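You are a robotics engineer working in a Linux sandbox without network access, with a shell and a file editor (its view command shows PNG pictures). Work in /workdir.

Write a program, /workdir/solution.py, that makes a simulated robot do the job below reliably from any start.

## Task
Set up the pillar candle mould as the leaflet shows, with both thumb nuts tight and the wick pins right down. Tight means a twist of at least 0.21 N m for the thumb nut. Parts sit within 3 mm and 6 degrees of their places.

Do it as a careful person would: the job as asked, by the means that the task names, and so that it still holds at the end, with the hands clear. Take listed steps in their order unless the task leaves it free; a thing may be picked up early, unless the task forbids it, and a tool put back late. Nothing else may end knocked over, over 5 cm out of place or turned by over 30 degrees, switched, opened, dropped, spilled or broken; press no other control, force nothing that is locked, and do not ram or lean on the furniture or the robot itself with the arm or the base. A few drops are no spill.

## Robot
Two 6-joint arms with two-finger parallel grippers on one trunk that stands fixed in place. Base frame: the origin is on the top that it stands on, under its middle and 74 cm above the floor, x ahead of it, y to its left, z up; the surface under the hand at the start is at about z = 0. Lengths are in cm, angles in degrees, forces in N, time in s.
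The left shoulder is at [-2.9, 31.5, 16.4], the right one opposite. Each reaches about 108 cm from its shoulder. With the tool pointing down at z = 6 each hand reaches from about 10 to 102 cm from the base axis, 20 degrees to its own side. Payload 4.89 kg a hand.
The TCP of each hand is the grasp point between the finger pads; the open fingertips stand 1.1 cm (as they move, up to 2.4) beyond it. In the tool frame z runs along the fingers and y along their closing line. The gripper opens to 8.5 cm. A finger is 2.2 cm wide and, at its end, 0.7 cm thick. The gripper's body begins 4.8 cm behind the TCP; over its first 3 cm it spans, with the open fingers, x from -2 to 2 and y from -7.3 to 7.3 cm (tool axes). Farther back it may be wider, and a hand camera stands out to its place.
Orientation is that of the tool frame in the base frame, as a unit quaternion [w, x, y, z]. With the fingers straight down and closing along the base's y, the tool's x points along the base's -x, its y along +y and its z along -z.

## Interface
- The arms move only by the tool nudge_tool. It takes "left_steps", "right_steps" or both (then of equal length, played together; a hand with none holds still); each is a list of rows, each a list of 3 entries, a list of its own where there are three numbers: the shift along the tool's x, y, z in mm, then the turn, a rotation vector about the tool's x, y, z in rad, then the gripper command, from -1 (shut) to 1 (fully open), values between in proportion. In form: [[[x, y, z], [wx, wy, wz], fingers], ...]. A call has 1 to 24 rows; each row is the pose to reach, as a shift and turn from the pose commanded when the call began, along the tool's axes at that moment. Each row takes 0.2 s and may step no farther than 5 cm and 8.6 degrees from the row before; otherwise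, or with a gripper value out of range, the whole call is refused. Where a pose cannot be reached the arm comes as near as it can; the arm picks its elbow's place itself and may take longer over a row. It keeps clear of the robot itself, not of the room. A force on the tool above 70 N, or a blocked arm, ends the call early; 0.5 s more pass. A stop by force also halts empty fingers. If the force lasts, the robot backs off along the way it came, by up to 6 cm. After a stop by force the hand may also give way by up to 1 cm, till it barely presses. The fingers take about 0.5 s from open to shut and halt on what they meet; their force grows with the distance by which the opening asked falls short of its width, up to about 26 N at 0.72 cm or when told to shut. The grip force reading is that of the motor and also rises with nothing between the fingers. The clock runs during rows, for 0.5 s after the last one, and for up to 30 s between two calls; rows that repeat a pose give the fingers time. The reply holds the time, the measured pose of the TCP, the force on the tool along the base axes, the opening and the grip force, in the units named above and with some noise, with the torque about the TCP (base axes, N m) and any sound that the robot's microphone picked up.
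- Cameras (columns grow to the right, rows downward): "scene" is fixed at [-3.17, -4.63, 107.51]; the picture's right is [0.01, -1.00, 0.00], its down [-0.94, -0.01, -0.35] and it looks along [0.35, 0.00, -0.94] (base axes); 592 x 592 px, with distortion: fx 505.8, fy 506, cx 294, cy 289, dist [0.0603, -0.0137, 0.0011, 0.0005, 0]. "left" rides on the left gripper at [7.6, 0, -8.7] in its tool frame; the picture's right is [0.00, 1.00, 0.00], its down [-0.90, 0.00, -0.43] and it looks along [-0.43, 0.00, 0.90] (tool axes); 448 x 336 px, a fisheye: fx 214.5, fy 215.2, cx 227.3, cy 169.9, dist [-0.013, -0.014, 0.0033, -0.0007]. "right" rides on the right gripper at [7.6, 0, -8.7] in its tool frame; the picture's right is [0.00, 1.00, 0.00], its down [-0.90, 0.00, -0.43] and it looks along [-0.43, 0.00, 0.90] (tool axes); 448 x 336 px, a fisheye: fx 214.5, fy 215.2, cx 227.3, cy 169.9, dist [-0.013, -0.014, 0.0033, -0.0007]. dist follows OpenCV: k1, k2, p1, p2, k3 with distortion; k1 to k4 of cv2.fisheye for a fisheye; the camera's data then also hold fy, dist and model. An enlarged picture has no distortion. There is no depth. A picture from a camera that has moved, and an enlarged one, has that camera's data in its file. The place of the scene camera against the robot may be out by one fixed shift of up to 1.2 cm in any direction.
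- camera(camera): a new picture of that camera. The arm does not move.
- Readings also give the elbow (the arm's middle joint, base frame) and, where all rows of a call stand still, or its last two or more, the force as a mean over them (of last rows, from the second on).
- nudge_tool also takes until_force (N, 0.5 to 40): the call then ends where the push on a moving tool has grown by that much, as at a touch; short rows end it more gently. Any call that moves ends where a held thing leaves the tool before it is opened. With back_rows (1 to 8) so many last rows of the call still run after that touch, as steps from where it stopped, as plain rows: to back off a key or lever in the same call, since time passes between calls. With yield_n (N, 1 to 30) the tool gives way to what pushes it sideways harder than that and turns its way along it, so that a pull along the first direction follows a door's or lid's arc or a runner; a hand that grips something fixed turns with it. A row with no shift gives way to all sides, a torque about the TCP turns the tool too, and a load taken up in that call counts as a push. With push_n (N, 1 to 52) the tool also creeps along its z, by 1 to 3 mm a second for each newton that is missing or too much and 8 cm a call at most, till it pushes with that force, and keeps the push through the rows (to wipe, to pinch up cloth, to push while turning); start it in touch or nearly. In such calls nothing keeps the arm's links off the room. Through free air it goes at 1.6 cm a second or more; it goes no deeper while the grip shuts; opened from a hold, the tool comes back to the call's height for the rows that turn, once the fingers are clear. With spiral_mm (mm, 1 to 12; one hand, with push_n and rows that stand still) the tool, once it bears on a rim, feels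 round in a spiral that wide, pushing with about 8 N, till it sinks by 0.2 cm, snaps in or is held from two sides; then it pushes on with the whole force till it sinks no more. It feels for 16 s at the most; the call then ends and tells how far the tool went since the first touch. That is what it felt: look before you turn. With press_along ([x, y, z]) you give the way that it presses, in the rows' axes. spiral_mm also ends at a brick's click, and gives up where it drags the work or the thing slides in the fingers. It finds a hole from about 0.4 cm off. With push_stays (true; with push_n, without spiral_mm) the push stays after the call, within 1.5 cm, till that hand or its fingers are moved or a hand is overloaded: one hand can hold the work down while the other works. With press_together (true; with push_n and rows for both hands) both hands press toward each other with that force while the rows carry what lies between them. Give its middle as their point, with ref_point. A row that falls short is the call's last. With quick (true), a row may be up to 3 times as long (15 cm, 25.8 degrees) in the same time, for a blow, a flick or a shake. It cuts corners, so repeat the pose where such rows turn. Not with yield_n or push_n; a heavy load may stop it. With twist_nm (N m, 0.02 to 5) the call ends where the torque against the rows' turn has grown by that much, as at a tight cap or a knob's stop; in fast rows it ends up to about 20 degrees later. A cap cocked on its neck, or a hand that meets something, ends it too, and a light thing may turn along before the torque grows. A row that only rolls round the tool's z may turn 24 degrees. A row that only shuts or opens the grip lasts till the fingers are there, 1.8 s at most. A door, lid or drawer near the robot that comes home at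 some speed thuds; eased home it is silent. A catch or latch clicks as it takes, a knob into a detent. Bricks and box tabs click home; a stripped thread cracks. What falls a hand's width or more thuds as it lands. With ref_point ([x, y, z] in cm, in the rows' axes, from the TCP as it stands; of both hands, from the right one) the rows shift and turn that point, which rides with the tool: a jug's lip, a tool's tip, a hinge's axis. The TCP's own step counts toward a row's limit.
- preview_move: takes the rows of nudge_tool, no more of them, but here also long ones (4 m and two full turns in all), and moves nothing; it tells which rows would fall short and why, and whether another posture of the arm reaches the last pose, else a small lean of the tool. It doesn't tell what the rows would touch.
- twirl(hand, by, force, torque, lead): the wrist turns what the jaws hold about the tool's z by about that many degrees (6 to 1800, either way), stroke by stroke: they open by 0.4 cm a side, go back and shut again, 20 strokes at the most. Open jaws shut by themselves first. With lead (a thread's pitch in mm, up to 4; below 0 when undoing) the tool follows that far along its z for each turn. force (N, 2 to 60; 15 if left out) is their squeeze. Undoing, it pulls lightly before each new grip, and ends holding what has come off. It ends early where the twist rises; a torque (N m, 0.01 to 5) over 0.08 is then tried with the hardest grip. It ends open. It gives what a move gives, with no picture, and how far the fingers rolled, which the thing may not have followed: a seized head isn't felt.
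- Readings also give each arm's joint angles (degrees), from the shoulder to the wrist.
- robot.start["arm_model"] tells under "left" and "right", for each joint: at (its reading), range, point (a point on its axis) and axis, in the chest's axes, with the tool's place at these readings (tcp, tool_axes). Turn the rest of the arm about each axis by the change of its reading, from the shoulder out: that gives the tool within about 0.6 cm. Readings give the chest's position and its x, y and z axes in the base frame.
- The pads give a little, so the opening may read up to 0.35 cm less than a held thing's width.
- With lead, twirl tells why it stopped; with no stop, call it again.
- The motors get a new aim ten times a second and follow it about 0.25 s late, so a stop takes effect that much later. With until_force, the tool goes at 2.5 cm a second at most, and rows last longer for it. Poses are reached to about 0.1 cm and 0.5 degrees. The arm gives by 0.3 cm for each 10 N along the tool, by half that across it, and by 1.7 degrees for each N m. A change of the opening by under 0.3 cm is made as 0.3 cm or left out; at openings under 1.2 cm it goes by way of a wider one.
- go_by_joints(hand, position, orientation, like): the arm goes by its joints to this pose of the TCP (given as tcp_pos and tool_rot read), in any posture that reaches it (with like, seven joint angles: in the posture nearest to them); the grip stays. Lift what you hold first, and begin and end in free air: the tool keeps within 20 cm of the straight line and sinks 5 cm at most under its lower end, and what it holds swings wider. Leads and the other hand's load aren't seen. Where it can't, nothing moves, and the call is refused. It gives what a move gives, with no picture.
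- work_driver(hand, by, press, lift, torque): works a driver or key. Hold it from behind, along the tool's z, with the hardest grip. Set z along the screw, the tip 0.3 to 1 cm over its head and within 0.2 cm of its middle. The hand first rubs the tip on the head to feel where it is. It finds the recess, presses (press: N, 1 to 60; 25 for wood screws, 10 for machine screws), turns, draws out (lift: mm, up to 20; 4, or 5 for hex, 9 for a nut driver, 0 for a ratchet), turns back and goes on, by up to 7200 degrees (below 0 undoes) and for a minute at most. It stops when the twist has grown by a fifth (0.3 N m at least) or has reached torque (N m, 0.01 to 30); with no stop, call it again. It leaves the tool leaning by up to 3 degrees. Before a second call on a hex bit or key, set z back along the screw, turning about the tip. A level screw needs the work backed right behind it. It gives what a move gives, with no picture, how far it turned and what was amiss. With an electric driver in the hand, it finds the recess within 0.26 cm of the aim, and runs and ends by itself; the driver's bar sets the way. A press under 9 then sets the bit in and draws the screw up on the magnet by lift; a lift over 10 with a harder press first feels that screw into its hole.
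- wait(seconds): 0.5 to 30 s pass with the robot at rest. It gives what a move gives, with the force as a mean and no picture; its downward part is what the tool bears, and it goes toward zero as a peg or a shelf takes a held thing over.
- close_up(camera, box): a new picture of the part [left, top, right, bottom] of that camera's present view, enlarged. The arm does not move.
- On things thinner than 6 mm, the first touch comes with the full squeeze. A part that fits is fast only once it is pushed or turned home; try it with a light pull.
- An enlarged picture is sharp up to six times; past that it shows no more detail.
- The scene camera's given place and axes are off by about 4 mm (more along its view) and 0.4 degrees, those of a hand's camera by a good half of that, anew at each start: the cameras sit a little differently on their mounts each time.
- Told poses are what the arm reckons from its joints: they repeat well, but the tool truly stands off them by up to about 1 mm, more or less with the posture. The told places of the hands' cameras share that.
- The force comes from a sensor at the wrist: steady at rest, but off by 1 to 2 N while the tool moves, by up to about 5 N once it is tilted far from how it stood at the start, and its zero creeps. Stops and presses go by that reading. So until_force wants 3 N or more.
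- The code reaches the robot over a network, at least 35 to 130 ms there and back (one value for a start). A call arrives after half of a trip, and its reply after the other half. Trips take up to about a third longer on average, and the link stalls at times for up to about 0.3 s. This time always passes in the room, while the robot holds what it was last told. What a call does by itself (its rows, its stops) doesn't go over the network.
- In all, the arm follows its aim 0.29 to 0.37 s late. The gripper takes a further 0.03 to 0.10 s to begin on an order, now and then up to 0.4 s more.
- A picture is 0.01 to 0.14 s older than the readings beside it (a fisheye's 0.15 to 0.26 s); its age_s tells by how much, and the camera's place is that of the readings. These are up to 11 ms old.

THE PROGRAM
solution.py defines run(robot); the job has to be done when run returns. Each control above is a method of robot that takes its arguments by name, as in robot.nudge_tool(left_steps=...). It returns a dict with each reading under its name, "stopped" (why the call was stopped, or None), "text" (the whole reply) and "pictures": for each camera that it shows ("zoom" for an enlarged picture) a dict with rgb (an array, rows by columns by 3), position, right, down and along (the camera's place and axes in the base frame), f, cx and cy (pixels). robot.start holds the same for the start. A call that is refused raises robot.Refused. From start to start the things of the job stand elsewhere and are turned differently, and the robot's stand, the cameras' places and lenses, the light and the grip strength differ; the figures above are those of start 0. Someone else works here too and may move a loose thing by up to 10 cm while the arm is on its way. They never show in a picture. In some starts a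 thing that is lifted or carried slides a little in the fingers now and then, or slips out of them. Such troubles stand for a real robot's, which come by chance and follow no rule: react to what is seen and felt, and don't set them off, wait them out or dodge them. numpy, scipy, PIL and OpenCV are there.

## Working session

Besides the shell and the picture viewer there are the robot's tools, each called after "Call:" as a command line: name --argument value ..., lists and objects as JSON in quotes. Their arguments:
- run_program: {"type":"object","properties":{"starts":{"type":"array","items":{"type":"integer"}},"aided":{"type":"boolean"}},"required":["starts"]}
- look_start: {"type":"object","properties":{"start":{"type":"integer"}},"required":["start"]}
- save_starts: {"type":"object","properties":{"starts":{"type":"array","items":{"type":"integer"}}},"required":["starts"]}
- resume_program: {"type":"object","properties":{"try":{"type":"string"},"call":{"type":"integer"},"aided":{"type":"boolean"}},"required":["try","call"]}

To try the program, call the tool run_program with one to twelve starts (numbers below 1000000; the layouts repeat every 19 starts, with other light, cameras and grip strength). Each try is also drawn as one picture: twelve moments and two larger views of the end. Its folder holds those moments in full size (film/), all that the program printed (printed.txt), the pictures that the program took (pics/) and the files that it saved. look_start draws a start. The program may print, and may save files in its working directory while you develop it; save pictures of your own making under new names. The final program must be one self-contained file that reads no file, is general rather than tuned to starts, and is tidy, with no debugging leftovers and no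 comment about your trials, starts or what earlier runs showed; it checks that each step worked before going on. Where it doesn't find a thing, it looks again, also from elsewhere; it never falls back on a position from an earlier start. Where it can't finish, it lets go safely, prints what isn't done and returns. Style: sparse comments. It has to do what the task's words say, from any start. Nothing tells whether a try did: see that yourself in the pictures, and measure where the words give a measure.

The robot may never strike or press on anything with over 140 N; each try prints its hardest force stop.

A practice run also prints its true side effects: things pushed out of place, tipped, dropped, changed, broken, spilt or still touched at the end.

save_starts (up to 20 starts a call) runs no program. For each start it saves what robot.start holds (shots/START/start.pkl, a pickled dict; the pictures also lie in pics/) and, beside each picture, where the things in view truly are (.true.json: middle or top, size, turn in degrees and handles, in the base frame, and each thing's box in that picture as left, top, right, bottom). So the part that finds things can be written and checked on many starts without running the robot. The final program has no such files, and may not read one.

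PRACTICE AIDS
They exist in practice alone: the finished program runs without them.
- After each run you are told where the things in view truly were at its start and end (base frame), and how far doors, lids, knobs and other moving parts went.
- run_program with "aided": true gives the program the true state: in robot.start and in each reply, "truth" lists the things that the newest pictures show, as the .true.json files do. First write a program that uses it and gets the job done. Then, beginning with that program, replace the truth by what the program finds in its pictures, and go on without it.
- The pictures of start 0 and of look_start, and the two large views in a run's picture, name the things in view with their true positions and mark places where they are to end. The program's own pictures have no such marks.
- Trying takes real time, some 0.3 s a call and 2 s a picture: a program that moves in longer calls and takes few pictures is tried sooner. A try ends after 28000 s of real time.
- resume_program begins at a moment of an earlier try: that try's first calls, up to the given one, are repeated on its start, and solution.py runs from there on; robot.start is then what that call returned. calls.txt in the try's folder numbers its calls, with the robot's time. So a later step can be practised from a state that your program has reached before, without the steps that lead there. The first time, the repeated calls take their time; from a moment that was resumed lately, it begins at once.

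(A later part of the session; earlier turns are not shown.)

View /tmp/m0.png

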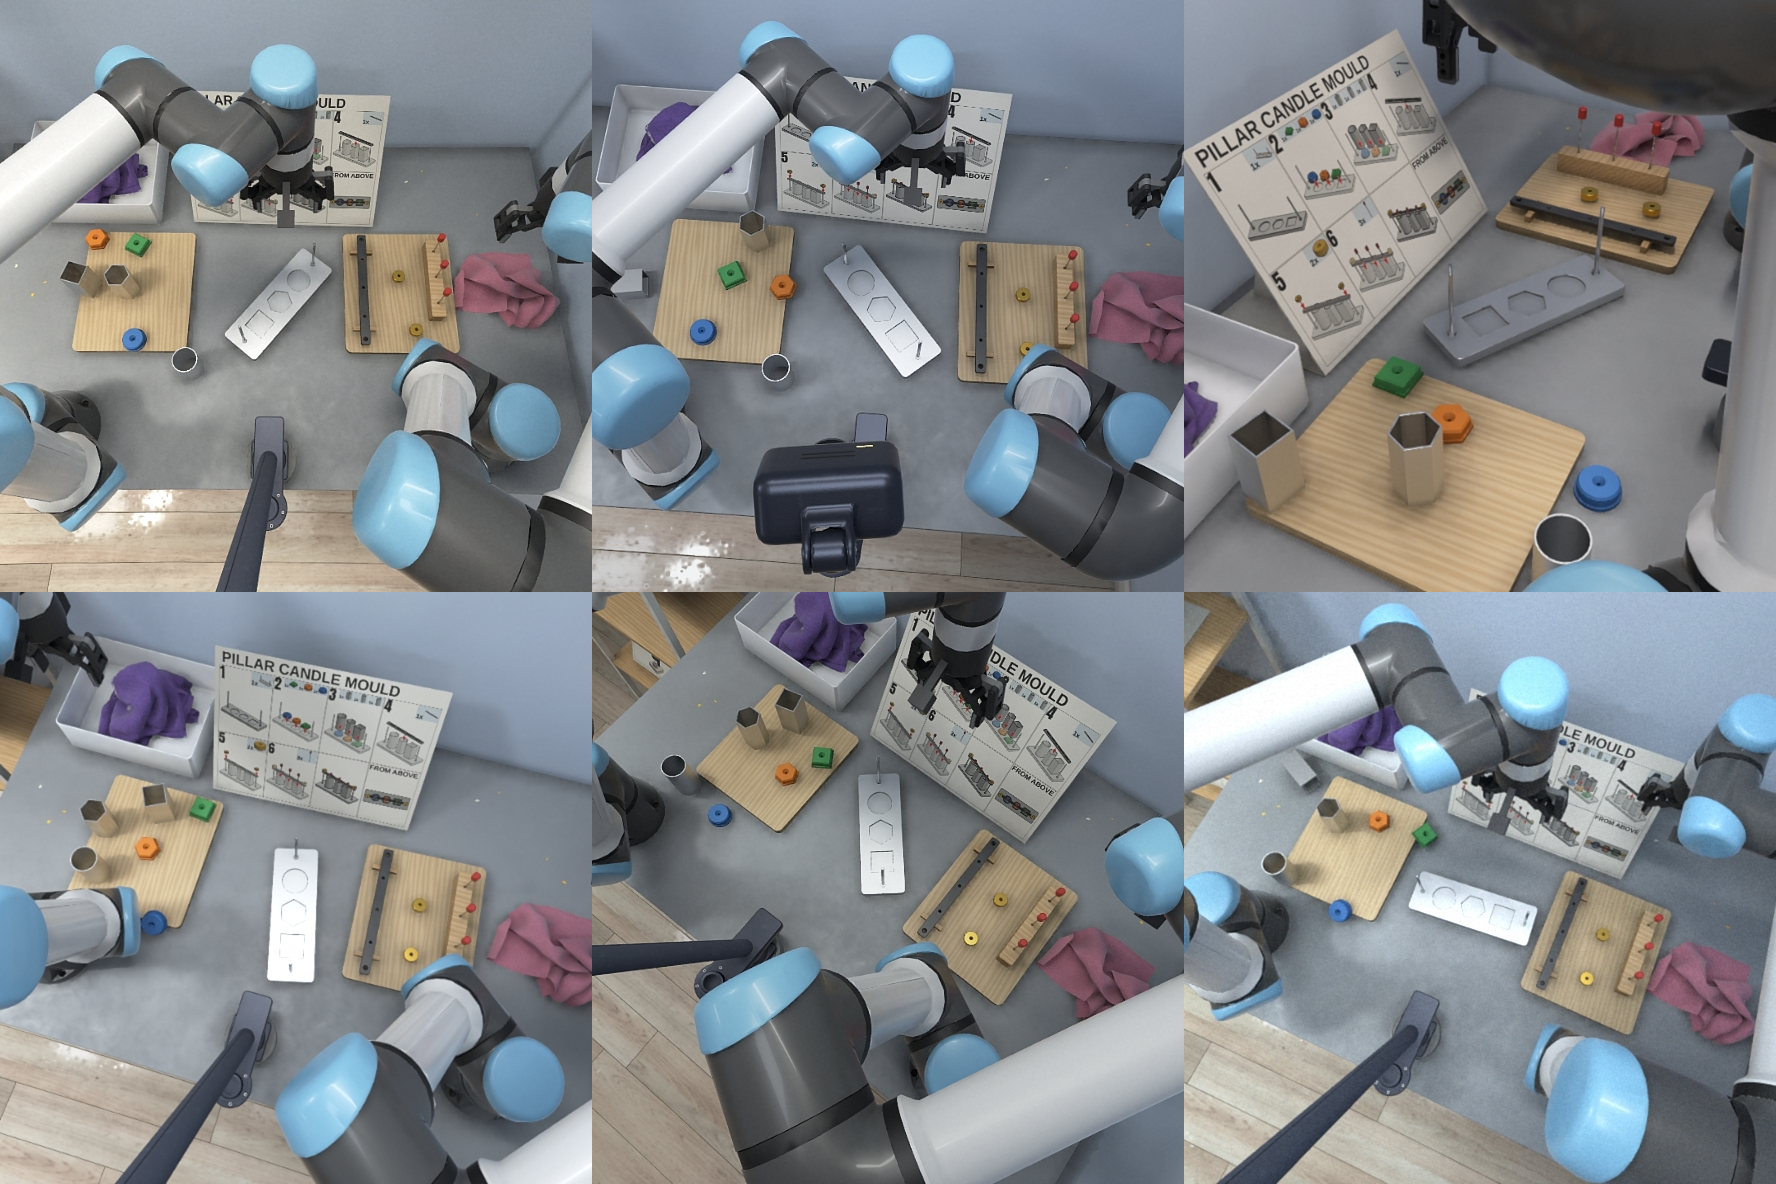

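View /tmp/m1.png

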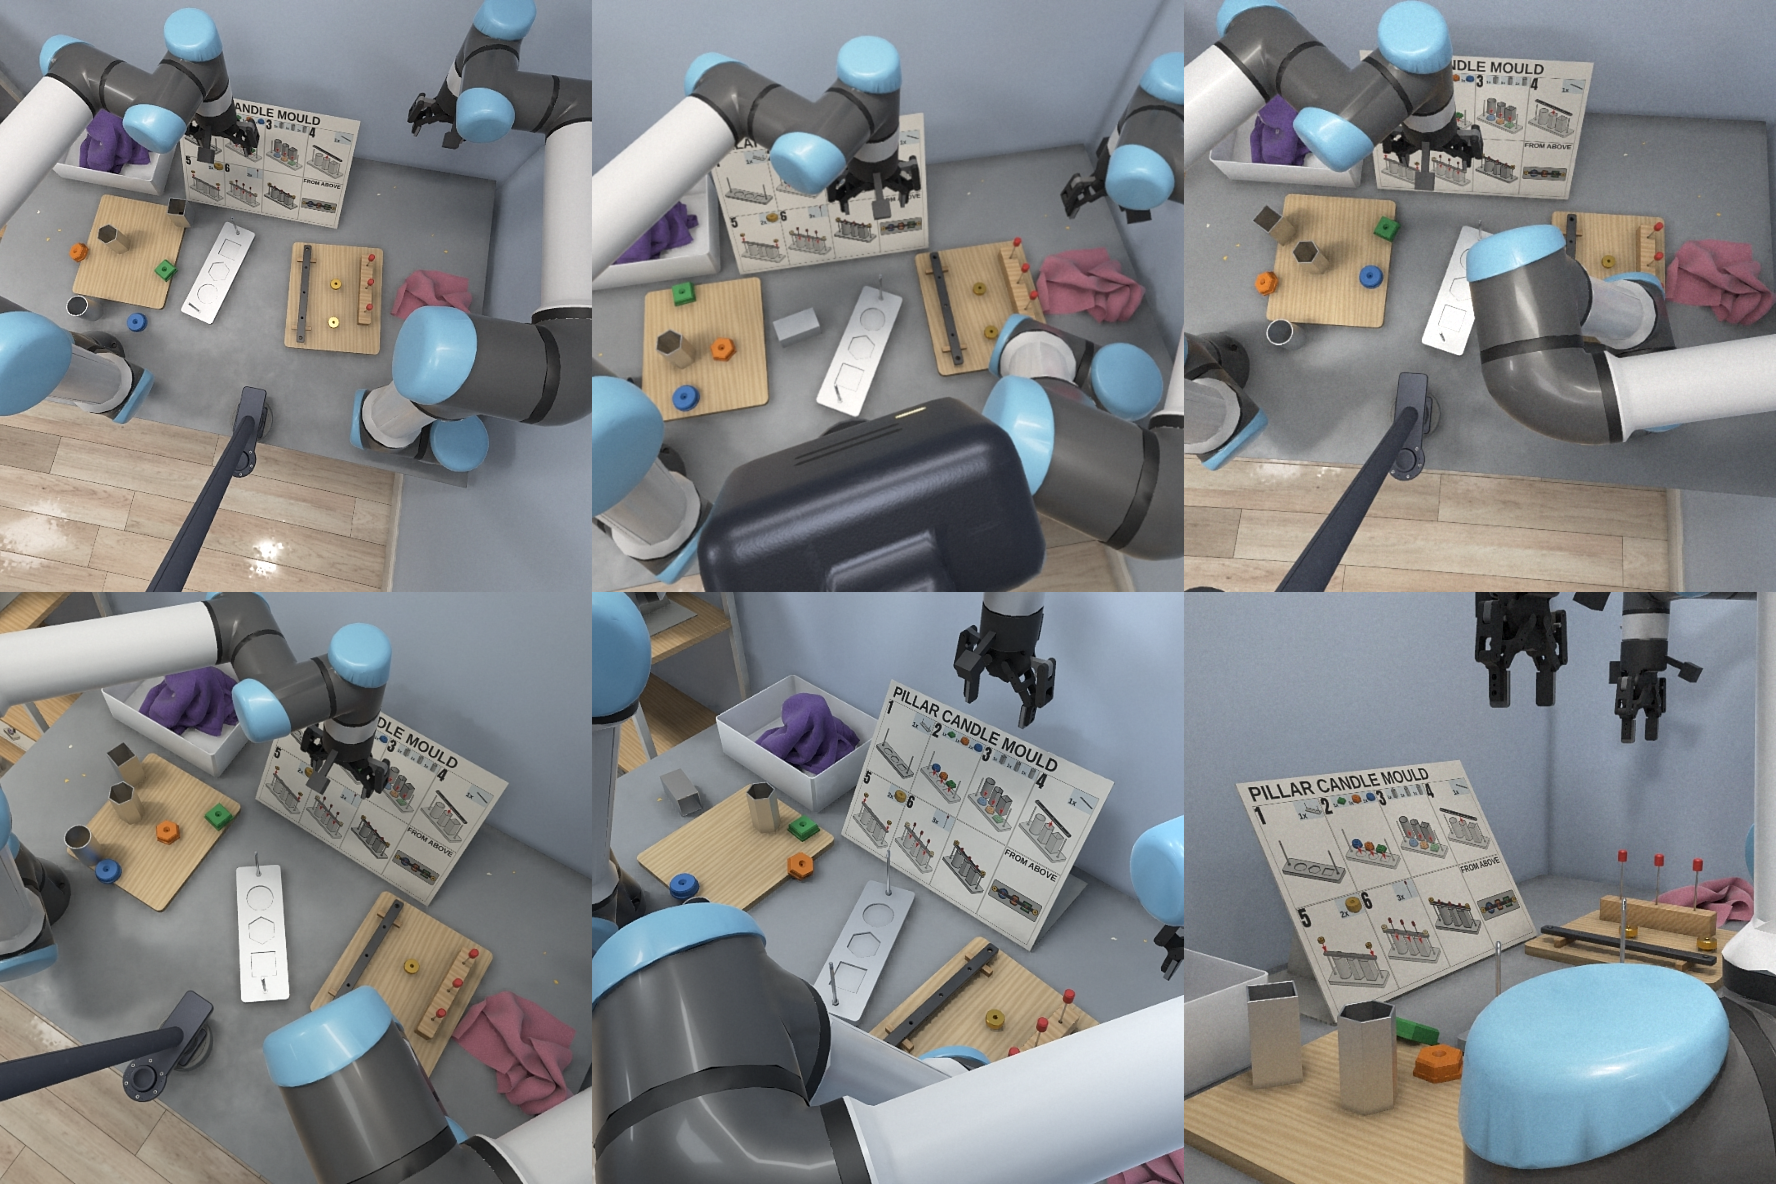

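View /tmp/m2.png

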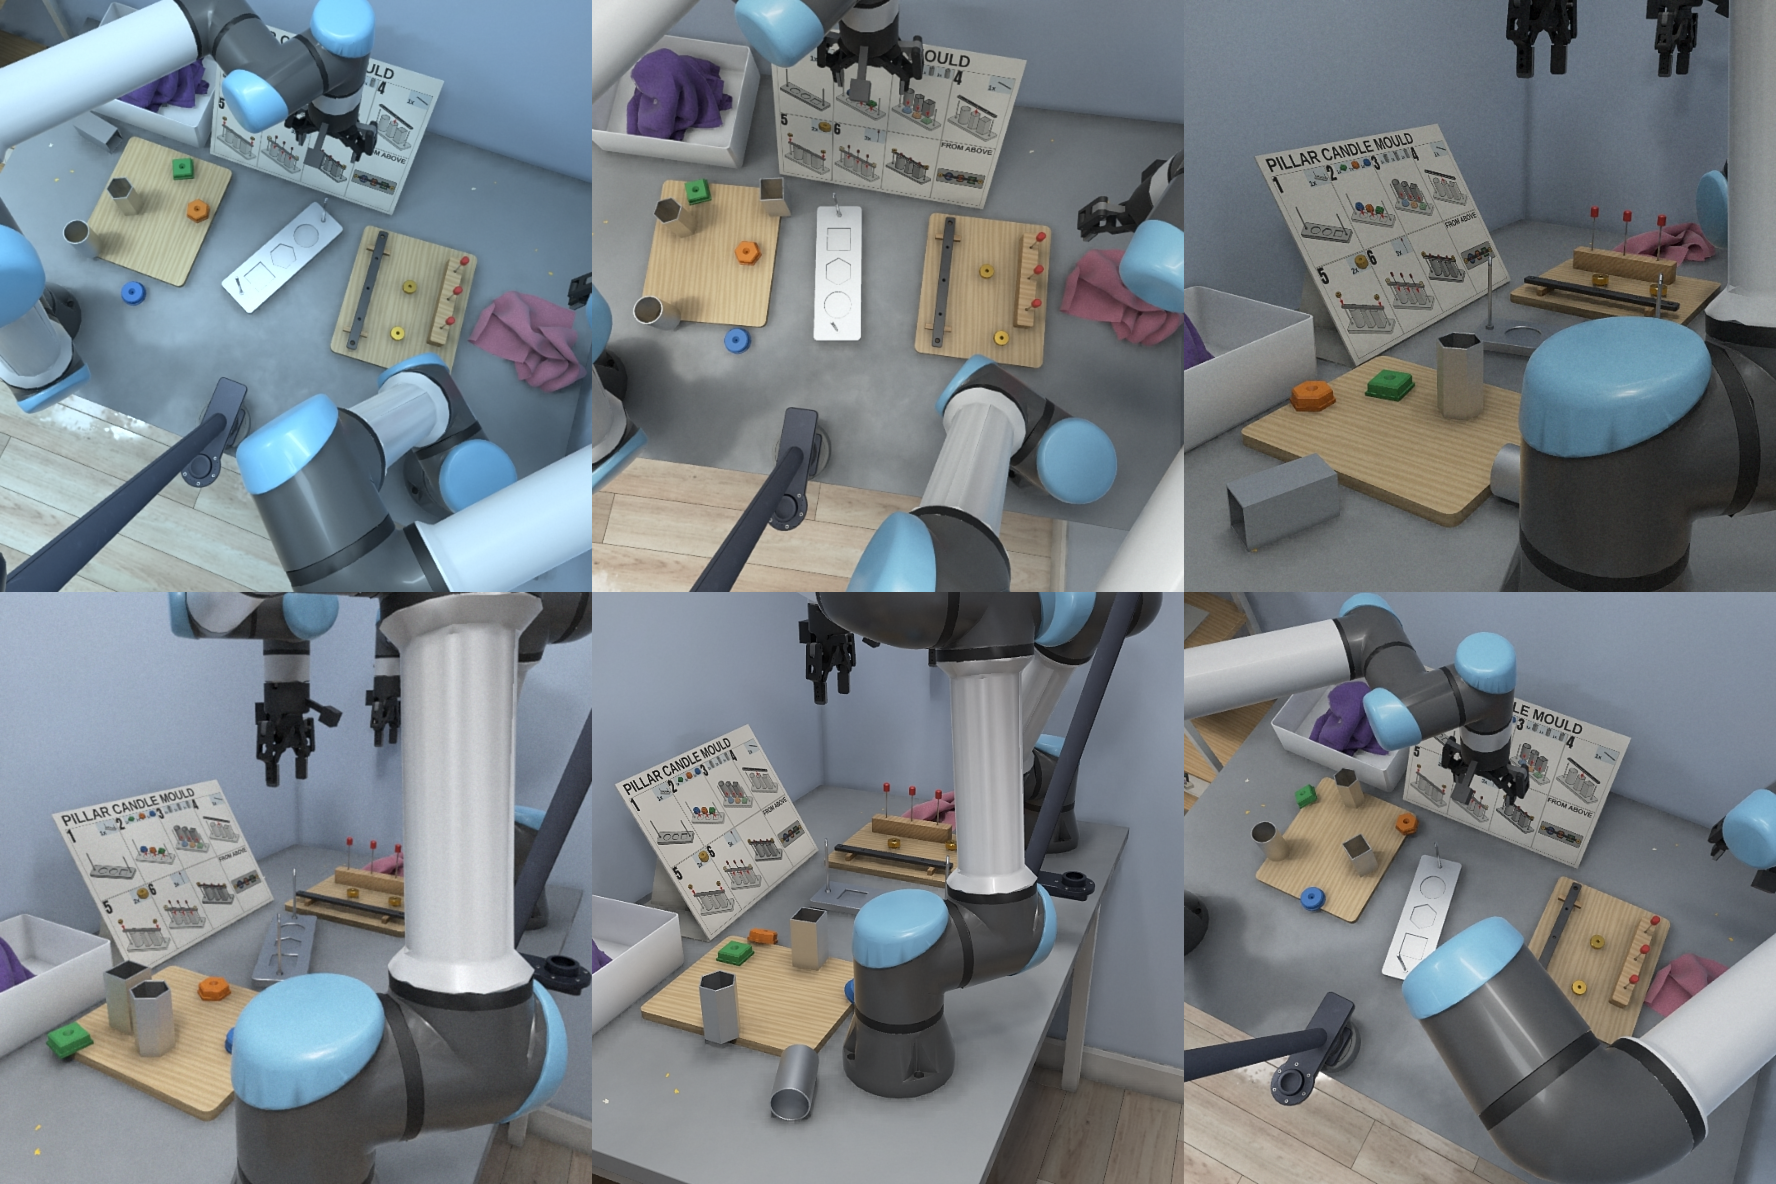

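```bash
cd /workdir; python3 -c "
import json,pickle
for i in range(19):
    th={}
    for c in ['scene','left','right']:
        d=json.load(open(f'shots/{i}/pics/000_{c}.true.json'))
        for t in d['things']: th[(t['name'],tuple(t['centre']))]=t
    s=pickle.load(open(f'shots/{i}/start.pkl','rb'))
    print('==',i,s['left_tcp_pos'],s['right_tcp_pos'],s['left_tool_rot'],s['right_tool_rot'],s['chest position'],'cam',s['pictures']['scene']['position'],s['pictures']['scene']['f'])
    print('; '.join(f\"{k[0].replace('mould ','').replace('hexagonal','hex')} {t['centre'][0]},{t['centre'][1]},{t['centre'][2]} {t.get('yaw',0):.0f}\" for k,t in sorted(th.items()) if k[0] not in('napkin',)))
"
```

```text
== 0 [38.68, -3.19, 33.56] [35.08, -43.8, 30.05] [0.0, -0.001, 1.0, -0.001] [0.0, 0.0, 1.0, 0.0] [-0.01, -0.0, 16.4] cam [ -3.17  -4.63 107.51] 505.8
clamp bar 35.8,-19.5,3.0 0; clamp board 35.8,-27.5,2.5 -90; hex tube 35.7,32.2,5.7 149; hex seal 47.6,40.6,2.3 97; base 33.0,-1.2,6.2 141; leaflet 62.2,-1.9,13.3 -91; round tube 18.4,17.1,4.3 43; round seal 24.1,29.5,2.3 164; square tube 36.2,41.0,5.7 164; square seal 46.3,31.3,2.3 -116; thumb nut 26.5,-30.4,2.2 149; thumb nut 38.8,-27.5,2.2 90; wick pin 31.7,-34.9,7.2 -90; wick pin 37.7,-34.9,7.2 -90; wick pin 43.7,-34.9,7.2 -90
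== 1 [38.64, -4.1, 37.87] [36.35, -42.74, 36.29] [0.0, 0.0, 1.0, 0.0] [-0.001, 0.001, 1.0, 0.001] [-0.0, 0.0, 16.41] cam [-16.93  -3.56 144.36] 784.3
clamp bar 30.4,-18.7,3.0 1; clamp board 30.6,-26.7,2.5 -89; hex tube 41.4,25.2,5.7 -57; hex seal 31.9,19.2,2.3 162; base 29.0,0.1,6.2 -140; leaflet 57.2,1.0,13.3 -93; round tube 14.6,17.7,4.3 144; round seal 21.9,33.1,2.3 134; square tube 29.9,49.6,2.2 -172; square seal 33.6,29.3,2.3 -149; thumb nut 22.9,-27.6,2.2 159; thumb nut 33.6,-26.7,2.2 91; wick pin 26.7,-34.3,7.2 -89; wick pin 32.6,-34.2,7.2 -89; wick pin 38.7,-34.0,7.2 -89
== 2 [38.44, -5.65, 35.19] [51.28, -28.17, 27.18] [0.0, 0.0, 1.0, 0.0] [0.0, 0.0, 1.0, 0.0] [-0.01, 0.0, 16.4] cam [ 1.92 66.82 67.16] 789.5
clamp bar 30.8,-29.5,3.0 0; clamp board 30.8,-37.5,2.5 -90; hex tube 29.9,22.8,5.7 -23; hex seal 30.8,14.5,2.3 -90; base 32.0,-9.2,6.2 60; leaflet 57.5,-8.2,13.3 -92; round tube 13.1,26.6,4.3 128; round seal 13.6,14.2,0.9 -117; square tube 42.9,29.6,5.7 77; square seal 39.7,10.7,2.3 180; thumb nut 23.8,-37.5,2.2 90; thumb nut 33.8,-37.5,2.2 90; tube board 30.8,20.5,0.7 -90; wick pin 26.7,-45.0,7.2 -90; wick pin 32.7,-45.0,7.2 -90; wick pin 38.7,-45.0,7.2 -90
== 3 [45.91, 42.2, 32.53] [32.46, -45.75, 37.52] [0.0, 0.0, 1.0, 0.0] [0.0, 0.001, 1.0, 0.0] [0.02, -0.02, 16.39] cam [ -0.29  -9.75 110.36] 559.7
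clamp bar 29.8,-16.6,3.0 3; hex tube 31.6,41.0,5.7 -80; hex seal 29.4,31.2,2.3 162; laundry basket 58.6,41.5,4.5 -90; base 25.0,-1.1,6.2 -166; purple t-shirt 59.4,42.5,3.9 0; round tube 22.1,38.9,5.7 -108; round seal 15.1,24.5,2.1 80; square tube 38.0,30.9,5.7 28; square seal 40.8,23.3,2.3 85; thumb nut 23.2,-25.0,2.2 93; thumb nut 33.2,-24.5,2.2 93; wick pin 26.5,-32.3,7.2 -87; wick pin 32.5,-32.0,7.2 -87; wick pin 38.5,-31.7,7.2 -87
== 4 [46.81, -7.96, 36.34] [40.78, -45.04, 34.68] [-0.001, -0.002, 1.0, 0.0] [0.0, -0.001, 1.0, 0.0] [0.0, 0.02, 16.41] cam [  3.74 -28.62 102.77] 514.5
clamp bar 34.9,-23.6,3.0 -1; clamp board 34.8,-31.6,2.5 -91; hex tube 35.8,31.5,5.7 -90; hex seal 33.1,20.7,2.3 83; base 35.1,-3.5,6.2 -140; leaflet 61.6,-8.1,13.3 -91; round tube 18.7,36.7,4.3 -57; round seal 17.4,26.3,0.9 -31; square tube 44.1,27.5,5.7 104; square seal 40.9,17.1,2.3 -148; thumb nut 27.8,-31.5,2.2 89; thumb nut 37.8,-31.7,2.2 89; wick pin 30.5,-39.0,7.2 -91; wick pin 36.5,-39.1,7.2 -91; wick pin 42.5,-39.2,7.2 -91
== 5 [38.68, -3.48, 35.9] [51.33, -28.23, 27.17] [-0.001, 0.0, 1.0, 0.0] [0.0, 0.0, 1.0, 0.0] [0.01, -0.0, 16.41] cam [  3.58 -13.33 111.44] 523.0
clamp bar 30.8,-19.5,3.0 0; clamp board 30.8,-27.5,2.5 -90; hex tube 34.1,36.1,5.7 -11; hex seal 38.2,27.7,2.3 -34; base 28.4,0.1,6.2 -85; leaflet 56.9,-6.1,13.3 -89; round tube 18.8,40.3,5.7 -141; round seal 16.0,26.0,2.0 -154; square tube 41.8,49.8,2.2 -142; square seal 39.5,16.8,1.8 -24; thumb nut 23.8,-27.5,2.2 90; thumb nut 33.8,-27.5,2.2 90; wick pin 26.7,-35.0,7.2 -90; wick pin 32.7,-35.0,7.2 -90; wick pin 38.7,-35.0,7.2 -90
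== 6 [54.17, 14.67, 30.03] [65.33, -28.19, 30.04] [0.0, 0.0, 1.0, 0.0] [0.0, 0.0, 1.0, 0.0] [0.0, -0.0, 16.38] cam [  8.38  -8.84 109.7 ] 427.5
clamp bar 32.8,-6.5,3.0 6; hex tube 36.6,43.6,5.7 8; hex seal 32.5,53.8,1.8 -2; base 34.5,16.6,6.2 -13; leaflet 62.3,9.1,13.3 -90; round tube 18.1,46.1,4.3 12; round seal 17.5,34.2,0.9 145; square tube 46.9,28.8,5.7 -176; square seal 32.0,30.1,2.3 -120; thumb nut 26.8,-15.3,2.2 96; thumb nut 36.7,-14.1,2.2 96; tube board 35.8,40.5,0.7 -90; wick pin 30.5,-22.3,7.2 -84; wick pin 36.4,-21.7,7.2 -84; wick pin 42.4,-21.0,7.2 -84
== 7 [38.38, -6.14, 32.56] [34.37, -44.4, 27.89] [0.0, -0.001, 1.0, 0.0] [0.0, -0.001, 1.0, -0.002] [-0.01, 0.0, 16.4] cam [-12.92  -0.38 107.86] 552.6
clamp bar 30.8,-19.5,3.0 0; clamp board 30.8,-27.5,2.5 -90; hex tube 29.0,34.6,5.7 -4; hex seal 29.1,26.7,2.3 14; base 25.1,-0.9,6.2 151; leaflet 56.1,1.9,13.3 -90; round tube 23.5,48.4,2.5 -179; round seal 20.3,34.0,2.3 48; square tube 31.2,11.5,2.2 -167; square seal 42.9,34.4,2.3 -173; thumb nut 23.8,-27.5,2.2 90; thumb nut 33.8,-27.5,2.2 90; wick pin 26.7,-34.9,7.2 -90; wick pin 32.7,-34.9,7.2 -90; wick pin 38.7,-34.9,7.2 -90
== 8 [38.71, -3.16, 34.35] [24.62, -64.14, 34.11] [0.0, 0.0, 1.0, -0.001] [-0.001, 0.0, 1.0, -0.001] [-0.0, -0.0, 16.39] cam [ -0.24 -13.15 113.92] 547.6
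clamp bar 30.8,-29.5,3.0 0; hex tube 29.5,23.5,5.7 -24; hex seal 24.5,33.5,1.9 167; base 26.1,-7.4,6.2 165; leaflet 57.5,-7.9,13.3 -90; round tube 13.6,26.6,4.3 29; round seal 27.3,11.9,2.3 -149; square tube 35.8,31.9,5.7 -33; square seal 38.1,9.7,2.3 -112; thumb nut 23.8,-37.5,2.2 90; thumb nut 33.8,-37.5,2.2 90; tube board 30.8,20.5,0.7 -90; wick pin 26.7,-44.9,7.2 -90; wick pin 32.7,-44.9,7.2 -90; wick pin 38.7,-44.9,7.2 -90
== 9 [47.4, -1.7, 27.16] [46.77, -51.23, 30.78] [0.0, -0.001, 1.0, 0.0] [0.0, 0.0, 1.0, 0.0] [0.01, 0.02, 16.39] cam [ -0.94 -23.71 113.23] 598.1
clamp bar 30.8,-19.5,3.0 0; clamp board 30.8,-27.5,2.5 -90; hex tube 30.8,36.5,5.7 -90; hex seal 31.2,27.5,2.3 -138; base 24.6,0.0,6.2 -143; leaflet 56.9,-3.7,13.3 -92; round tube 19.0,37.3,5.7 80; round seal 18.0,32.1,2.3 109; square tube 37.6,42.0,5.7 -107; square seal 39.8,20.9,2.3 -13; thumb nut 21.3,-30.2,2.2 -46; thumb nut 33.8,-27.5,2.2 90; wick pin 26.7,-34.9,7.2 -90; wick pin 32.7,-34.9,7.2 -90; wick pin 38.7,-34.9,7.2 -90
== 10 [56.06, -0.33, 35.35] [36.11, -43.0, 29.86] [-0.001, 0.0, 1.0, 0.0] [0.001, -0.001, 1.0, 0.001] [-0.01, 0.0, 16.4] cam [-14.63 -42.28  91.87] 666.4
clamp bar 30.5,-13.1,3.0 -3; clamp board 30.1,-21.1,2.5 -93; hex tube 38.6,36.0,5.7 -97; hex seal 35.2,22.9,2.1 172; base 30.3,2.8,6.2 -159; leaflet 56.9,3.6,13.3 -88; round tube 14.4,23.7,4.3 57; round seal 18.3,34.5,2.3 -170; square tube 32.8,54.8,2.2 166; square seal 42.1,29.5,2.3 -94; thumb nut 23.1,-20.7,2.2 87; thumb nut 33.1,-21.3,2.2 87; wick pin 25.6,-28.3,7.2 -93; wick pin 31.6,-28.7,7.2 -93; wick pin 37.6,-29.0,7.2 -93
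== 11 [38.78, -3.18, 36.25] [48.07, -53.9, 29.72] [0.0, 0.0, 1.0, 0.0] [0.001, 0.0, 1.0, 0.0] [-0.0, 0.01, 16.39] cam [-9.79 71.67 37.23] 798.9
clamp bar 35.8,-24.5,3.0 0; clamp board 35.8,-32.5,2.5 -90; hex tube 36.2,25.4,5.7 63; hex seal 34.7,17.4,2.3 -62; base 32.2,-2.3,6.2 -96; leaflet 62.0,-7.7,13.3 -91; round tube 18.1,30.7,4.3 15; round seal 22.1,18.8,2.3 -84; square tube 46.8,26.9,5.7 -126; square seal 42.0,12.7,2.0 83; thumb nut 27.3,-33.3,2.2 123; thumb nut 38.8,-32.5,2.2 90; wick pin 31.7,-39.9,7.2 -90; wick pin 37.7,-39.9,7.2 -90; wick pin 43.7,-39.9,7.2 -90
== 12 [47.45, -2.39, 28.65] [33.91, -49.37, 33.15] [0.0, -0.001, 1.0, 0.0] [0.001, -0.001, 1.0, -0.002] [0.01, 0.01, 16.4] cam [  1.07 -13.81 114.2 ] 567.0
clamp bar 34.5,-17.2,3.0 3; clamp board 35.0,-25.2,2.5 -87; hex tube 34.6,35.6,5.7 -123; hex seal 38.3,21.8,2.3 77; base 35.4,1.5,6.2 154; leaflet 62.0,4.2,13.3 -90; round tube 23.3,39.4,5.7 173; round seal 17.4,27.4,0.9 -37; square tube 47.5,49.1,2.2 113; square seal 46.1,28.6,2.3 26; thumb nut 28.0,-25.6,2.2 93; thumb nut 37.9,-25.0,2.2 93; wick pin 31.3,-32.8,7.2 -87; wick pin 37.3,-32.5,7.2 -87; wick pin 43.3,-32.1,7.2 -87
== 13 [55.86, -5.24, 31.34] [36.53, -42.61, 32.12] [0.0, -0.001, 1.0, 0.0] [0.0, 0.0, 1.0, 0.0] [0.0, 0.03, 16.4] cam [ 10.56 -13.67 103.14] 531.5
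clamp bar 34.4,-21.5,3.0 1; clamp board 34.4,-29.5,2.5 -89; hex tube 38.8,30.3,5.7 -4; hex seal 34.9,16.9,2.3 -87; base 33.7,-1.1,6.2 8; leaflet 61.3,-7.3,13.3 -93; round tube 20.4,29.6,5.7 29; round seal 17.9,15.9,0.9 -18; square tube 45.5,12.5,5.7 -169; square seal 46.0,29.1,2.3 -67; thumb nut 25.0,-33.4,2.2 39; thumb nut 37.4,-29.5,2.2 91; wick pin 30.4,-37.0,7.2 -89; wick pin 36.4,-36.9,7.2 -89; wick pin 42.4,-36.9,7.2 -89
== 14 [38.1, -7.45, 37.31] [36.11, -52.97, 35.07] [0.0, 0.0, 1.0, 0.0] [0.0, -0.001, 1.0, -0.001] [-0.01, 0.01, 16.4] cam [-10.36  84.47  42.69] 760.2
clamp bar 34.3,-20.7,3.0 1; clamp board 34.4,-28.7,2.5 -89; hex tube 32.4,20.7,5.7 141; hex seal 47.7,28.3,2.3 -88; base 31.0,-4.1,6.2 -167; leaflet 61.7,-4.0,13.3 -88; round tube 16.9,29.9,2.5 -89; round seal 19.7,20.4,1.6 -101; square tube 35.3,44.4,2.2 159; square seal 42.0,21.3,2.3 102; thumb nut 27.4,-28.8,2.2 91; thumb nut 37.4,-28.7,2.2 91; wick pin 30.4,-36.2,7.2 -89; wick pin 36.4,-36.1,7.2 -89; wick pin 42.4,-36.1,7.2 -89
== 15 [38.22, -6.53, 31.78] [42.94, -59.98, 33.03] [0.0, 0.0, 1.0, 0.0] [0.0, 0.0, 1.0, -0.001] [0.0, 0.01, 16.41] cam [-13.48  73.63  46.55] 554.6
clamp bar 34.6,-24.1,3.0 0; clamp board 34.5,-32.1,2.5 -90; hex tube 35.7,30.7,5.7 -89; hex seal 37.6,16.4,2.3 28; base 37.0,-4.0,6.2 116; leaflet 62.8,-2.6,13.3 -90; round tube 15.6,30.2,2.5 -71; round seal 25.8,24.6,2.3 -149; square tube 42.2,28.6,5.7 -1; square seal 45.8,36.1,2.3 -13; thumb nut 27.5,-32.1,2.2 90; thumb nut 37.5,-32.2,2.2 90; wick pin 30.4,-39.6,7.2 -90; wick pin 36.4,-39.6,7.2 -90; wick pin 42.4,-39.6,7.2 -90
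== 16 [38.55, -5.32, 37.27] [33.95, -49.39, 36.47] [0.001, -0.001, 1.0, -0.001] [0.0, -0.001, 1.0, 0.0] [0.0, -0.01, 16.41] cam [-26.49 121.8   68.23] 798.9
clamp bar 30.8,-14.5,3.0 0; clamp board 30.8,-22.5,2.5 -90; hex tube 30.2,47.4,5.7 -2; hex seal 38.9,22.4,1.9 41; base 25.2,1.9,6.2 3; leaflet 57.9,4.6,13.3 -88; round tube 15.2,53.7,2.5 21; round seal 16.3,31.6,2.1 56; square tube 27.9,26.0,5.7 95; square seal 39.8,29.5,2.3 -90; thumb nut 22.1,-26.3,2.2 69; thumb nut 33.8,-22.5,2.2 90; wick pin 26.7,-29.9,7.2 -90; wick pin 32.7,-29.9,7.2 -90; wick pin 38.7,-29.9,7.2 -90
== 17 [46.6, -9.09, 27.64] [50.32, -51.96, 29.64] [0.0, 0.0, 1.0, -0.001] [0.001, -0.001, 1.0, 0.0] [-0.01, -0.0, 16.4] cam [  0.32 -30.28 107.24] 548.3
clamp bar 35.8,-29.5,3.0 0; clamp board 35.8,-37.5,2.5 -90; hex tube 47.3,23.3,5.7 -136; hex seal 46.5,9.4,2.3 12; base 29.2,-3.6,6.2 -170; leaflet 62.3,-7.0,13.3 -89; round tube 29.1,31.3,5.7 -3; round seal 22.8,18.5,2.3 146; square tube 34.2,13.0,5.7 149; square seal 43.1,33.2,2.1 46; thumb nut 28.8,-37.5,2.2 90; thumb nut 38.8,-37.5,2.2 90; wick pin 31.7,-44.9,7.2 -90; wick pin 37.7,-44.9,7.2 -90; wick pin 43.7,-44.9,7.2 -90
== 18 [38.48, -4.69, 30.45] [42.63, -50.79, 34.22] [0.0, 0.0, 1.0, 0.0] [0.001, -0.001, 1.0, -0.002] [-0.0, -0.0, 16.4] cam [-7.95 77.85 39.47] 695.7
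clamp bar 32.0,-21.7,3.0 10; clamp board 33.4,-29.6,2.5 -80; hex tube 39.5,24.6,5.7 -161; hex seal 31.1,15.3,2.3 -29; base 34.3,4.1,6.2 -176; leaflet 62.9,-1.2,13.3 -91; round tube 27.3,34.0,5.7 -175; round seal 17.9,25.3,0.9 -83; square tube 44.7,37.4,5.7 -67; square seal 39.5,16.0,2.3 -155; thumb nut 26.5,-30.8,2.2 100; thumb nut 36.4,-29.0,2.2 100; wick pin 30.7,-37.7,7.2 -80; wick pin 36.6,-36.6,7.2 -80; wick pin 42.5,-35.5,7.2 -80
```

```bash
cd /workdir; python3 -c "
import json,pickle
for i in range(19):
    th={}
    for c in ['scene','left','right']:
        d=json.load(open(f'shots/{i}/pics/000_{c}.true.json'))
        for t in d['things']: th[(t['name'],tuple(t['centre']))]=t
    for k,t in sorted(th.items()):
        if t.get('tilt',0)>1 or set(t)-{'name','centre','size','yaw','tilt','foot_top_z','box'} and k[0]!='napkin': print(i,{a:b for a,b in t.items() if a!='box'})
    if i==2: print([t for k,t in th.items() if 'board' in k[0]])
"
cat > solution.py <<'E'
import numpy as np
def run(robot):
    p=robot.start['pictures']['scene']
    robot.close_up(camera='scene',box=[0,20,310,390])
    robot.close_up(camera='scene',box=[60,130,200,270])
    robot.close_up(camera='scene',box=[160,60,300,200])
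    robot.close_up(camera='scene',box=[60,230,200,370])
    robot.close_up(camera='scene',box=[170,140,310,280])
    robot.close_up(camera='scene',box=[230,190,450,370])
    robot.close_up(camera='scene',box=[310,90,540,290])
    robot.close_up(camera='scene',box=[170,340,300,470])
    r=robot.close_up(camera='left',box=[150,50,300,200])
    print(r['text'])
    print({k:(v.shape if hasattr(v,'shape') and v.ndim==3 else v) for k,v in r['pictures']['zoom'].items()})
E
```

```text
1 {'name': 'square mould tube', 'centre': [29.9, 49.6, 2.2], 'size': [4.4, 4.4, 8.5], 'yaw': -172.0, 'tilt': 90, 'foot_top_z': [0.0, 4.4]}
[{'name': 'clamp board', 'centre': [30.8, -37.5, 2.5], 'size': [24.0, 28.0, 4.9], 'yaw': -90.0, 'tilt': 0, 'foot_top_z': [0.0, 4.9], 'box': [60, -61, 255, 101]}, {'name': 'tube board', 'centre': [30.8, 20.5, 0.7], 'size': [24.0, 28.0, 1.4], 'yaw': -90.0, 'tilt': 0, 'foot_top_z': [0.0, 1.4], 'box': [345, -40, 459, 123]}]
3 {'name': 'purple t-shirt', 'centre': [59.4, 42.5, 3.9], 'corners': [[48.6, 49.3, 0.8], [56.6, 32.5, 1.0], [68.9, 35.2, 1.9], [63.3, 51.0, 1.4]], 'top_z': 13.2, 'own_corners': [[51.4, 43.0, 0.6], [59.0, 44.8, 0.5], [61.1, 32.7, 0.5], [53.4, 49.8, 0.7]], 'lies_open': 0.17, 'neck': [68.6, 37.3, 0.5]}
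3 {'name': 'round seal', 'centre': [15.1, 24.5, 2.1], 'size': [5.0, 5.0, 1.8], 'yaw': 80.0, 'tilt': 34, 'foot_top_z': [-0.3, 4.5]}
5 {'name': 'round seal', 'centre': [16.0, 26.0, 2.0], 'size': [5.0, 5.0, 1.8], 'yaw': -154.0, 'tilt': 29, 'foot_top_z': [-0.4, 4.4]}
5 {'name': 'square mould tube', 'centre': [41.8, 49.8, 2.2], 'size': [4.4, 4.4, 8.5], 'yaw': -142.0, 'tilt': 90, 'foot_top_z': [0.0, 4.4]}
5 {'name': 'square seal', 'centre': [39.5, 16.8, 1.8], 'size': [4.4, 4.4, 1.8], 'yaw': -24.0, 'tilt': 18, 'foot_top_z': [0.0, 3.6]}
6 {'name': 'hexagonal seal', 'centre': [32.5, 53.8, 1.8], 'size': [5.3, 4.6, 1.8], 'yaw': -2.0, 'tilt': 25, 'foot_top_z': [0.0, 3.6]}
7 {'name': 'round mould tube', 'centre': [23.5, 48.4, 2.5], 'size': [5.0, 5.0, 8.5], 'yaw': -179.0, 'tilt': 90, 'foot_top_z': [-0.8, 5.7]}
7 {'name': 'square mould tube', 'centre': [31.2, 11.5, 2.2], 'size': [4.4, 4.4, 8.5], 'yaw': -167.0, 'tilt': 90, 'foot_top_z': [0.0, 4.4]}
8 {'name': 'hexagonal seal', 'centre': [24.5, 33.5, 1.9], 'size': [5.3, 4.6, 1.8], 'yaw': 167.0, 'tilt': 26, 'foot_top_z': [-0.1, 4.0]}
10 {'name': 'hexagonal seal', 'centre': [35.2, 22.9, 2.1], 'size': [5.3, 4.6, 1.8], 'yaw': 172.0, 'tilt': 32, 'foot_top_z': [-0.1, 4.3]}
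10 {'name': 'square mould tube', 'centre': [32.8, 54.8, 2.2], 'size': [4.4, 4.4, 8.5], 'yaw': 166.0, 'tilt': 90, 'foot_top_z': [0.0, 4.4]}
11 {'name': 'square seal', 'centre': [42.0, 12.7, 2.0], 'size': [4.4, 4.4, 1.8], 'yaw': 83.0, 'tilt': 29, 'foot_top_z': [0.0, 3.9]}
12 {'name': 'square mould tube', 'centre': [47.5, 49.1, 2.2], 'size': [4.4, 4.4, 8.5], 'yaw': 113.0, 'tilt': 90, 'foot_top_z': [0.0, 4.4]}
14 {'name': 'round mould tube', 'centre': [16.9, 29.9, 2.5], 'size': [5.0, 5.0, 8.5], 'yaw': -89.0, 'tilt': 90, 'foot_top_z': [-0.3, 5.3]}
14 {'name': 'round seal', 'centre': [19.7, 20.4, 1.6], 'size': [5.0, 5.0, 1.8], 'yaw': -101.0, 'tilt': 18, 'foot_top_z': [-0.1, 3.4]}
14 {'name': 'square mould tube', 'centre': [35.3, 44.4, 2.2], 'size': [4.4, 4.4, 8.5], 'yaw': 159.0, 'tilt': 90, 'foot_top_z': [0.0, 4.4]}
15 {'name': 'round mould tube', 'centre': [15.6, 30.2, 2.5], 'size': [5.0, 5.0, 8.5], 'yaw': -71.0, 'tilt': 90, 'foot_top_z': [-0.8, 5.8]}
16 {'name': 'hexagonal seal', 'centre': [38.9, 22.4, 1.9], 'size': [5.3, 4.6, 1.8], 'yaw': 41.0, 'tilt': 25, 'foot_top_z': [-0.4, 4.2]}
16 {'name': 'round mould tube', 'centre': [15.2, 53.7, 2.5], 'size': [5.0, 5.0, 8.5], 'yaw': 21.0, 'tilt': 90, 'foot_top_z': [-0.3, 5.3]}
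16 {'name': 'round seal', 'centre': [16.3, 31.6, 2.1], 'size': [5.0, 5.0, 1.8], 'yaw': 56.0, 'tilt': 34, 'foot_top_z': [-0.6, 4.9]}
17 {'name': 'square seal', 'centre': [43.1, 33.2, 2.1], 'size': [4.4, 4.4, 1.8], 'yaw': 46.0, 'tilt': 24, 'foot_top_z': [0.0, 4.2]}
```

Call:
run_program --starts '[2]'

```text
start 2: the program ran to its end; ended at 1 s after 9 calls; force stops 0; side effects: none; picture: runs/002_start2/film.png
truly, at the start (base frame, cm): mould base middle [32.0, -9.2, 6.2], turned 60.0 degrees; round seal middle [13.6, 14.2, 0.9], turned -117.0 degrees; round mould tube middle [13.1, 26.6, 4.3], turned 128.0 degrees; wick pin middle [26.7, -45.0, 7.2], turned -90.0 degrees; hexagonal seal middle [30.8, 14.5, 2.3], turned -90.0 degrees; hexagonal mould tube middle [29.9, 22.8, 5.7], turned -23.0 degrees; wick pin middle [32.7, -45.0, 7.2], turned -90.0 degrees; square seal middle [39.7, 10.7, 2.3], turned 180.0 degrees; square mould tube middle [42.9, 29.6, 5.7], turned 77.0 degrees; wick pin middle [38.7, -45.0, 7.2], turned -90.0 degrees; clamp bar middle [30.8, -29.5, 3.0], turned 0.0 degrees; thumb nut middle [23.8, -37.5, 2.2], turned 90.0 degrees; thumb nut middle [33.8, -37.5, 2.2], turned 90.0 degrees; mould leaflet middle [57.5, -8.2, 13.3], turned -92.0 degrees; clamp board middle [30.8, -37.5, 2.5], turned -90.0 degrees; tube board middle [30.8, 20.5, 0.7], turned -90.0 degrees
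truly, at the end (base frame, cm): mould base middle [32.0, -9.2, 6.2], turned 60.0 degrees; round seal middle [13.6, 14.2, 0.9], turned -117.0 degrees; round mould tube middle [13.1, 26.6, 4.3], turned 128.0 degrees; wick pin middle [26.7, -45.0, 7.2], turned -90.0 degrees; hexagonal seal middle [30.8, 14.5, 2.3], turned -90.0 degrees; hexagonal mould tube middle [29.9, 22.8, 5.7], turned -23.0 degrees; wick pin middle [32.7, -45.0, 7.2], turned -90.0 degrees; square seal middle [39.7, 10.7, 2.3], turned 180.0 degrees; square mould tube middle [42.9, 29.6, 5.7], turned 77.0 degrees; wick pin middle [38.7, -45.0, 7.2], turned -90.0 degrees; clamp bar middle [30.8, -29.5, 3.0], turned 0.0 degrees; thumb nut middle [23.8, -37.5, 2.2], turned 90.0 degrees; thumb nut middle [33.8, -37.5, 2.2], turned 90.0 degrees; mould leaflet middle [57.5, -8.2, 13.3], turned -92.0 degrees; clamp board middle [30.8, -37.5, 2.5], turned -90.0 degrees; tube board middle [30.8, 20.5, 0.7], turned -90.0 degrees
2.51 times; it has an f, cx and cy of its own
{'position': array([30.84, -5.71, 43.97]), 'right': array([-1.3e-03,  1.0e+00, -2.0e-04]), 'down': array([0.902 , 0.0012, 0.4316]), 'along': array([ 4.316e-01,  3.000e-04, -9.020e-01]), 'f': 539.1, 'cx': 231.4, 'cy': 363.0, 'age_s': 0.167, 'rgb': (448, 448, 3)}
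```

```bash
cd /workdir; ls runs/002_start2 runs/002_start2/pics; cat runs/002_start2/calls.txt; cat runs/002_start2/printed.txt; cat > /workdir/mont.py <<'E'
import sys
from PIL import Image, ImageDraw
def mont(files,out,cols=3,scale=1.0):
    ims=[Image.open(f).convert('RGB') for f in files]
    ims=[im.resize((int(im.width*scale),int(im.height*scale)),Image.LANCZOS) if scale!=1 else im for im in ims]
    w=max(i.width for i in ims);h=max(i.height for i in ims)
    rows=(len(ims)+cols-1)//cols
    W=Image.new('RGB',(w*cols,h*rows))
    for j,im in enumerate(ims):
        W.paste(im,((j%cols)*w,(j//cols)*h))
        ImageDraw.Draw(W).text(((j%cols)*w+3,(j//cols)*h+3),files[j].split('/')[-1],fill=(255,255,0))
    W.save(out)
if __name__=='__main__':
    mont(sys.argv[4:],sys.argv[1],int(sys.argv[2]),float(sys.argv[3]))
E
python3 mont.py /tmp/a.png 3 1 runs/002_start2/pics/*zoom*.png
```

```text
runs/002_start2:
calls.txt
film
film.png
pics
printed.txt
solution.py

runs/002_start2/pics:
000_left.json
000_left.png
000_right.json
000_right.png
000_scene.json
000_scene.png
001_zoom.json
001_zoom.png
002_zoom.json
002_zoom.png
003_zoom.json
003_zoom.png
004_zoom.json
004_zoom.png
005_zoom.json
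005_zoom.png
006_zoom.json
006_zoom.png
007_zoom.json
007_zoom.png
008_zoom.json
008_zoom.png
009_zoom.json
009_zoom.png
1 0.1 s close_up
2 0.2 s close_up
3 0.3 s close_up
4 0.5 s close_up
5 0.6 s close_up
6 0.7 s close_up
7 0.8 s close_up
8 1.0 s close_up
9 1.1 s close_up
2.51 times; it has an f, cx and cy of its own
{'position': array([30.84, -5.71, 43.97]), 'right': array([-1.3e-03,  1.0e+00, -2.0e-04]), 'down': array([0.902 , 0.0012, 0.4316]), 'along': array([ 4.316e-01,  3.000e-04, -9.020e-01]), 'f': 539.1, 'cx': 231.4, 'cy': 363.0, 'age_s': 0.167, 'rgb': (448, 448, 3)}
```

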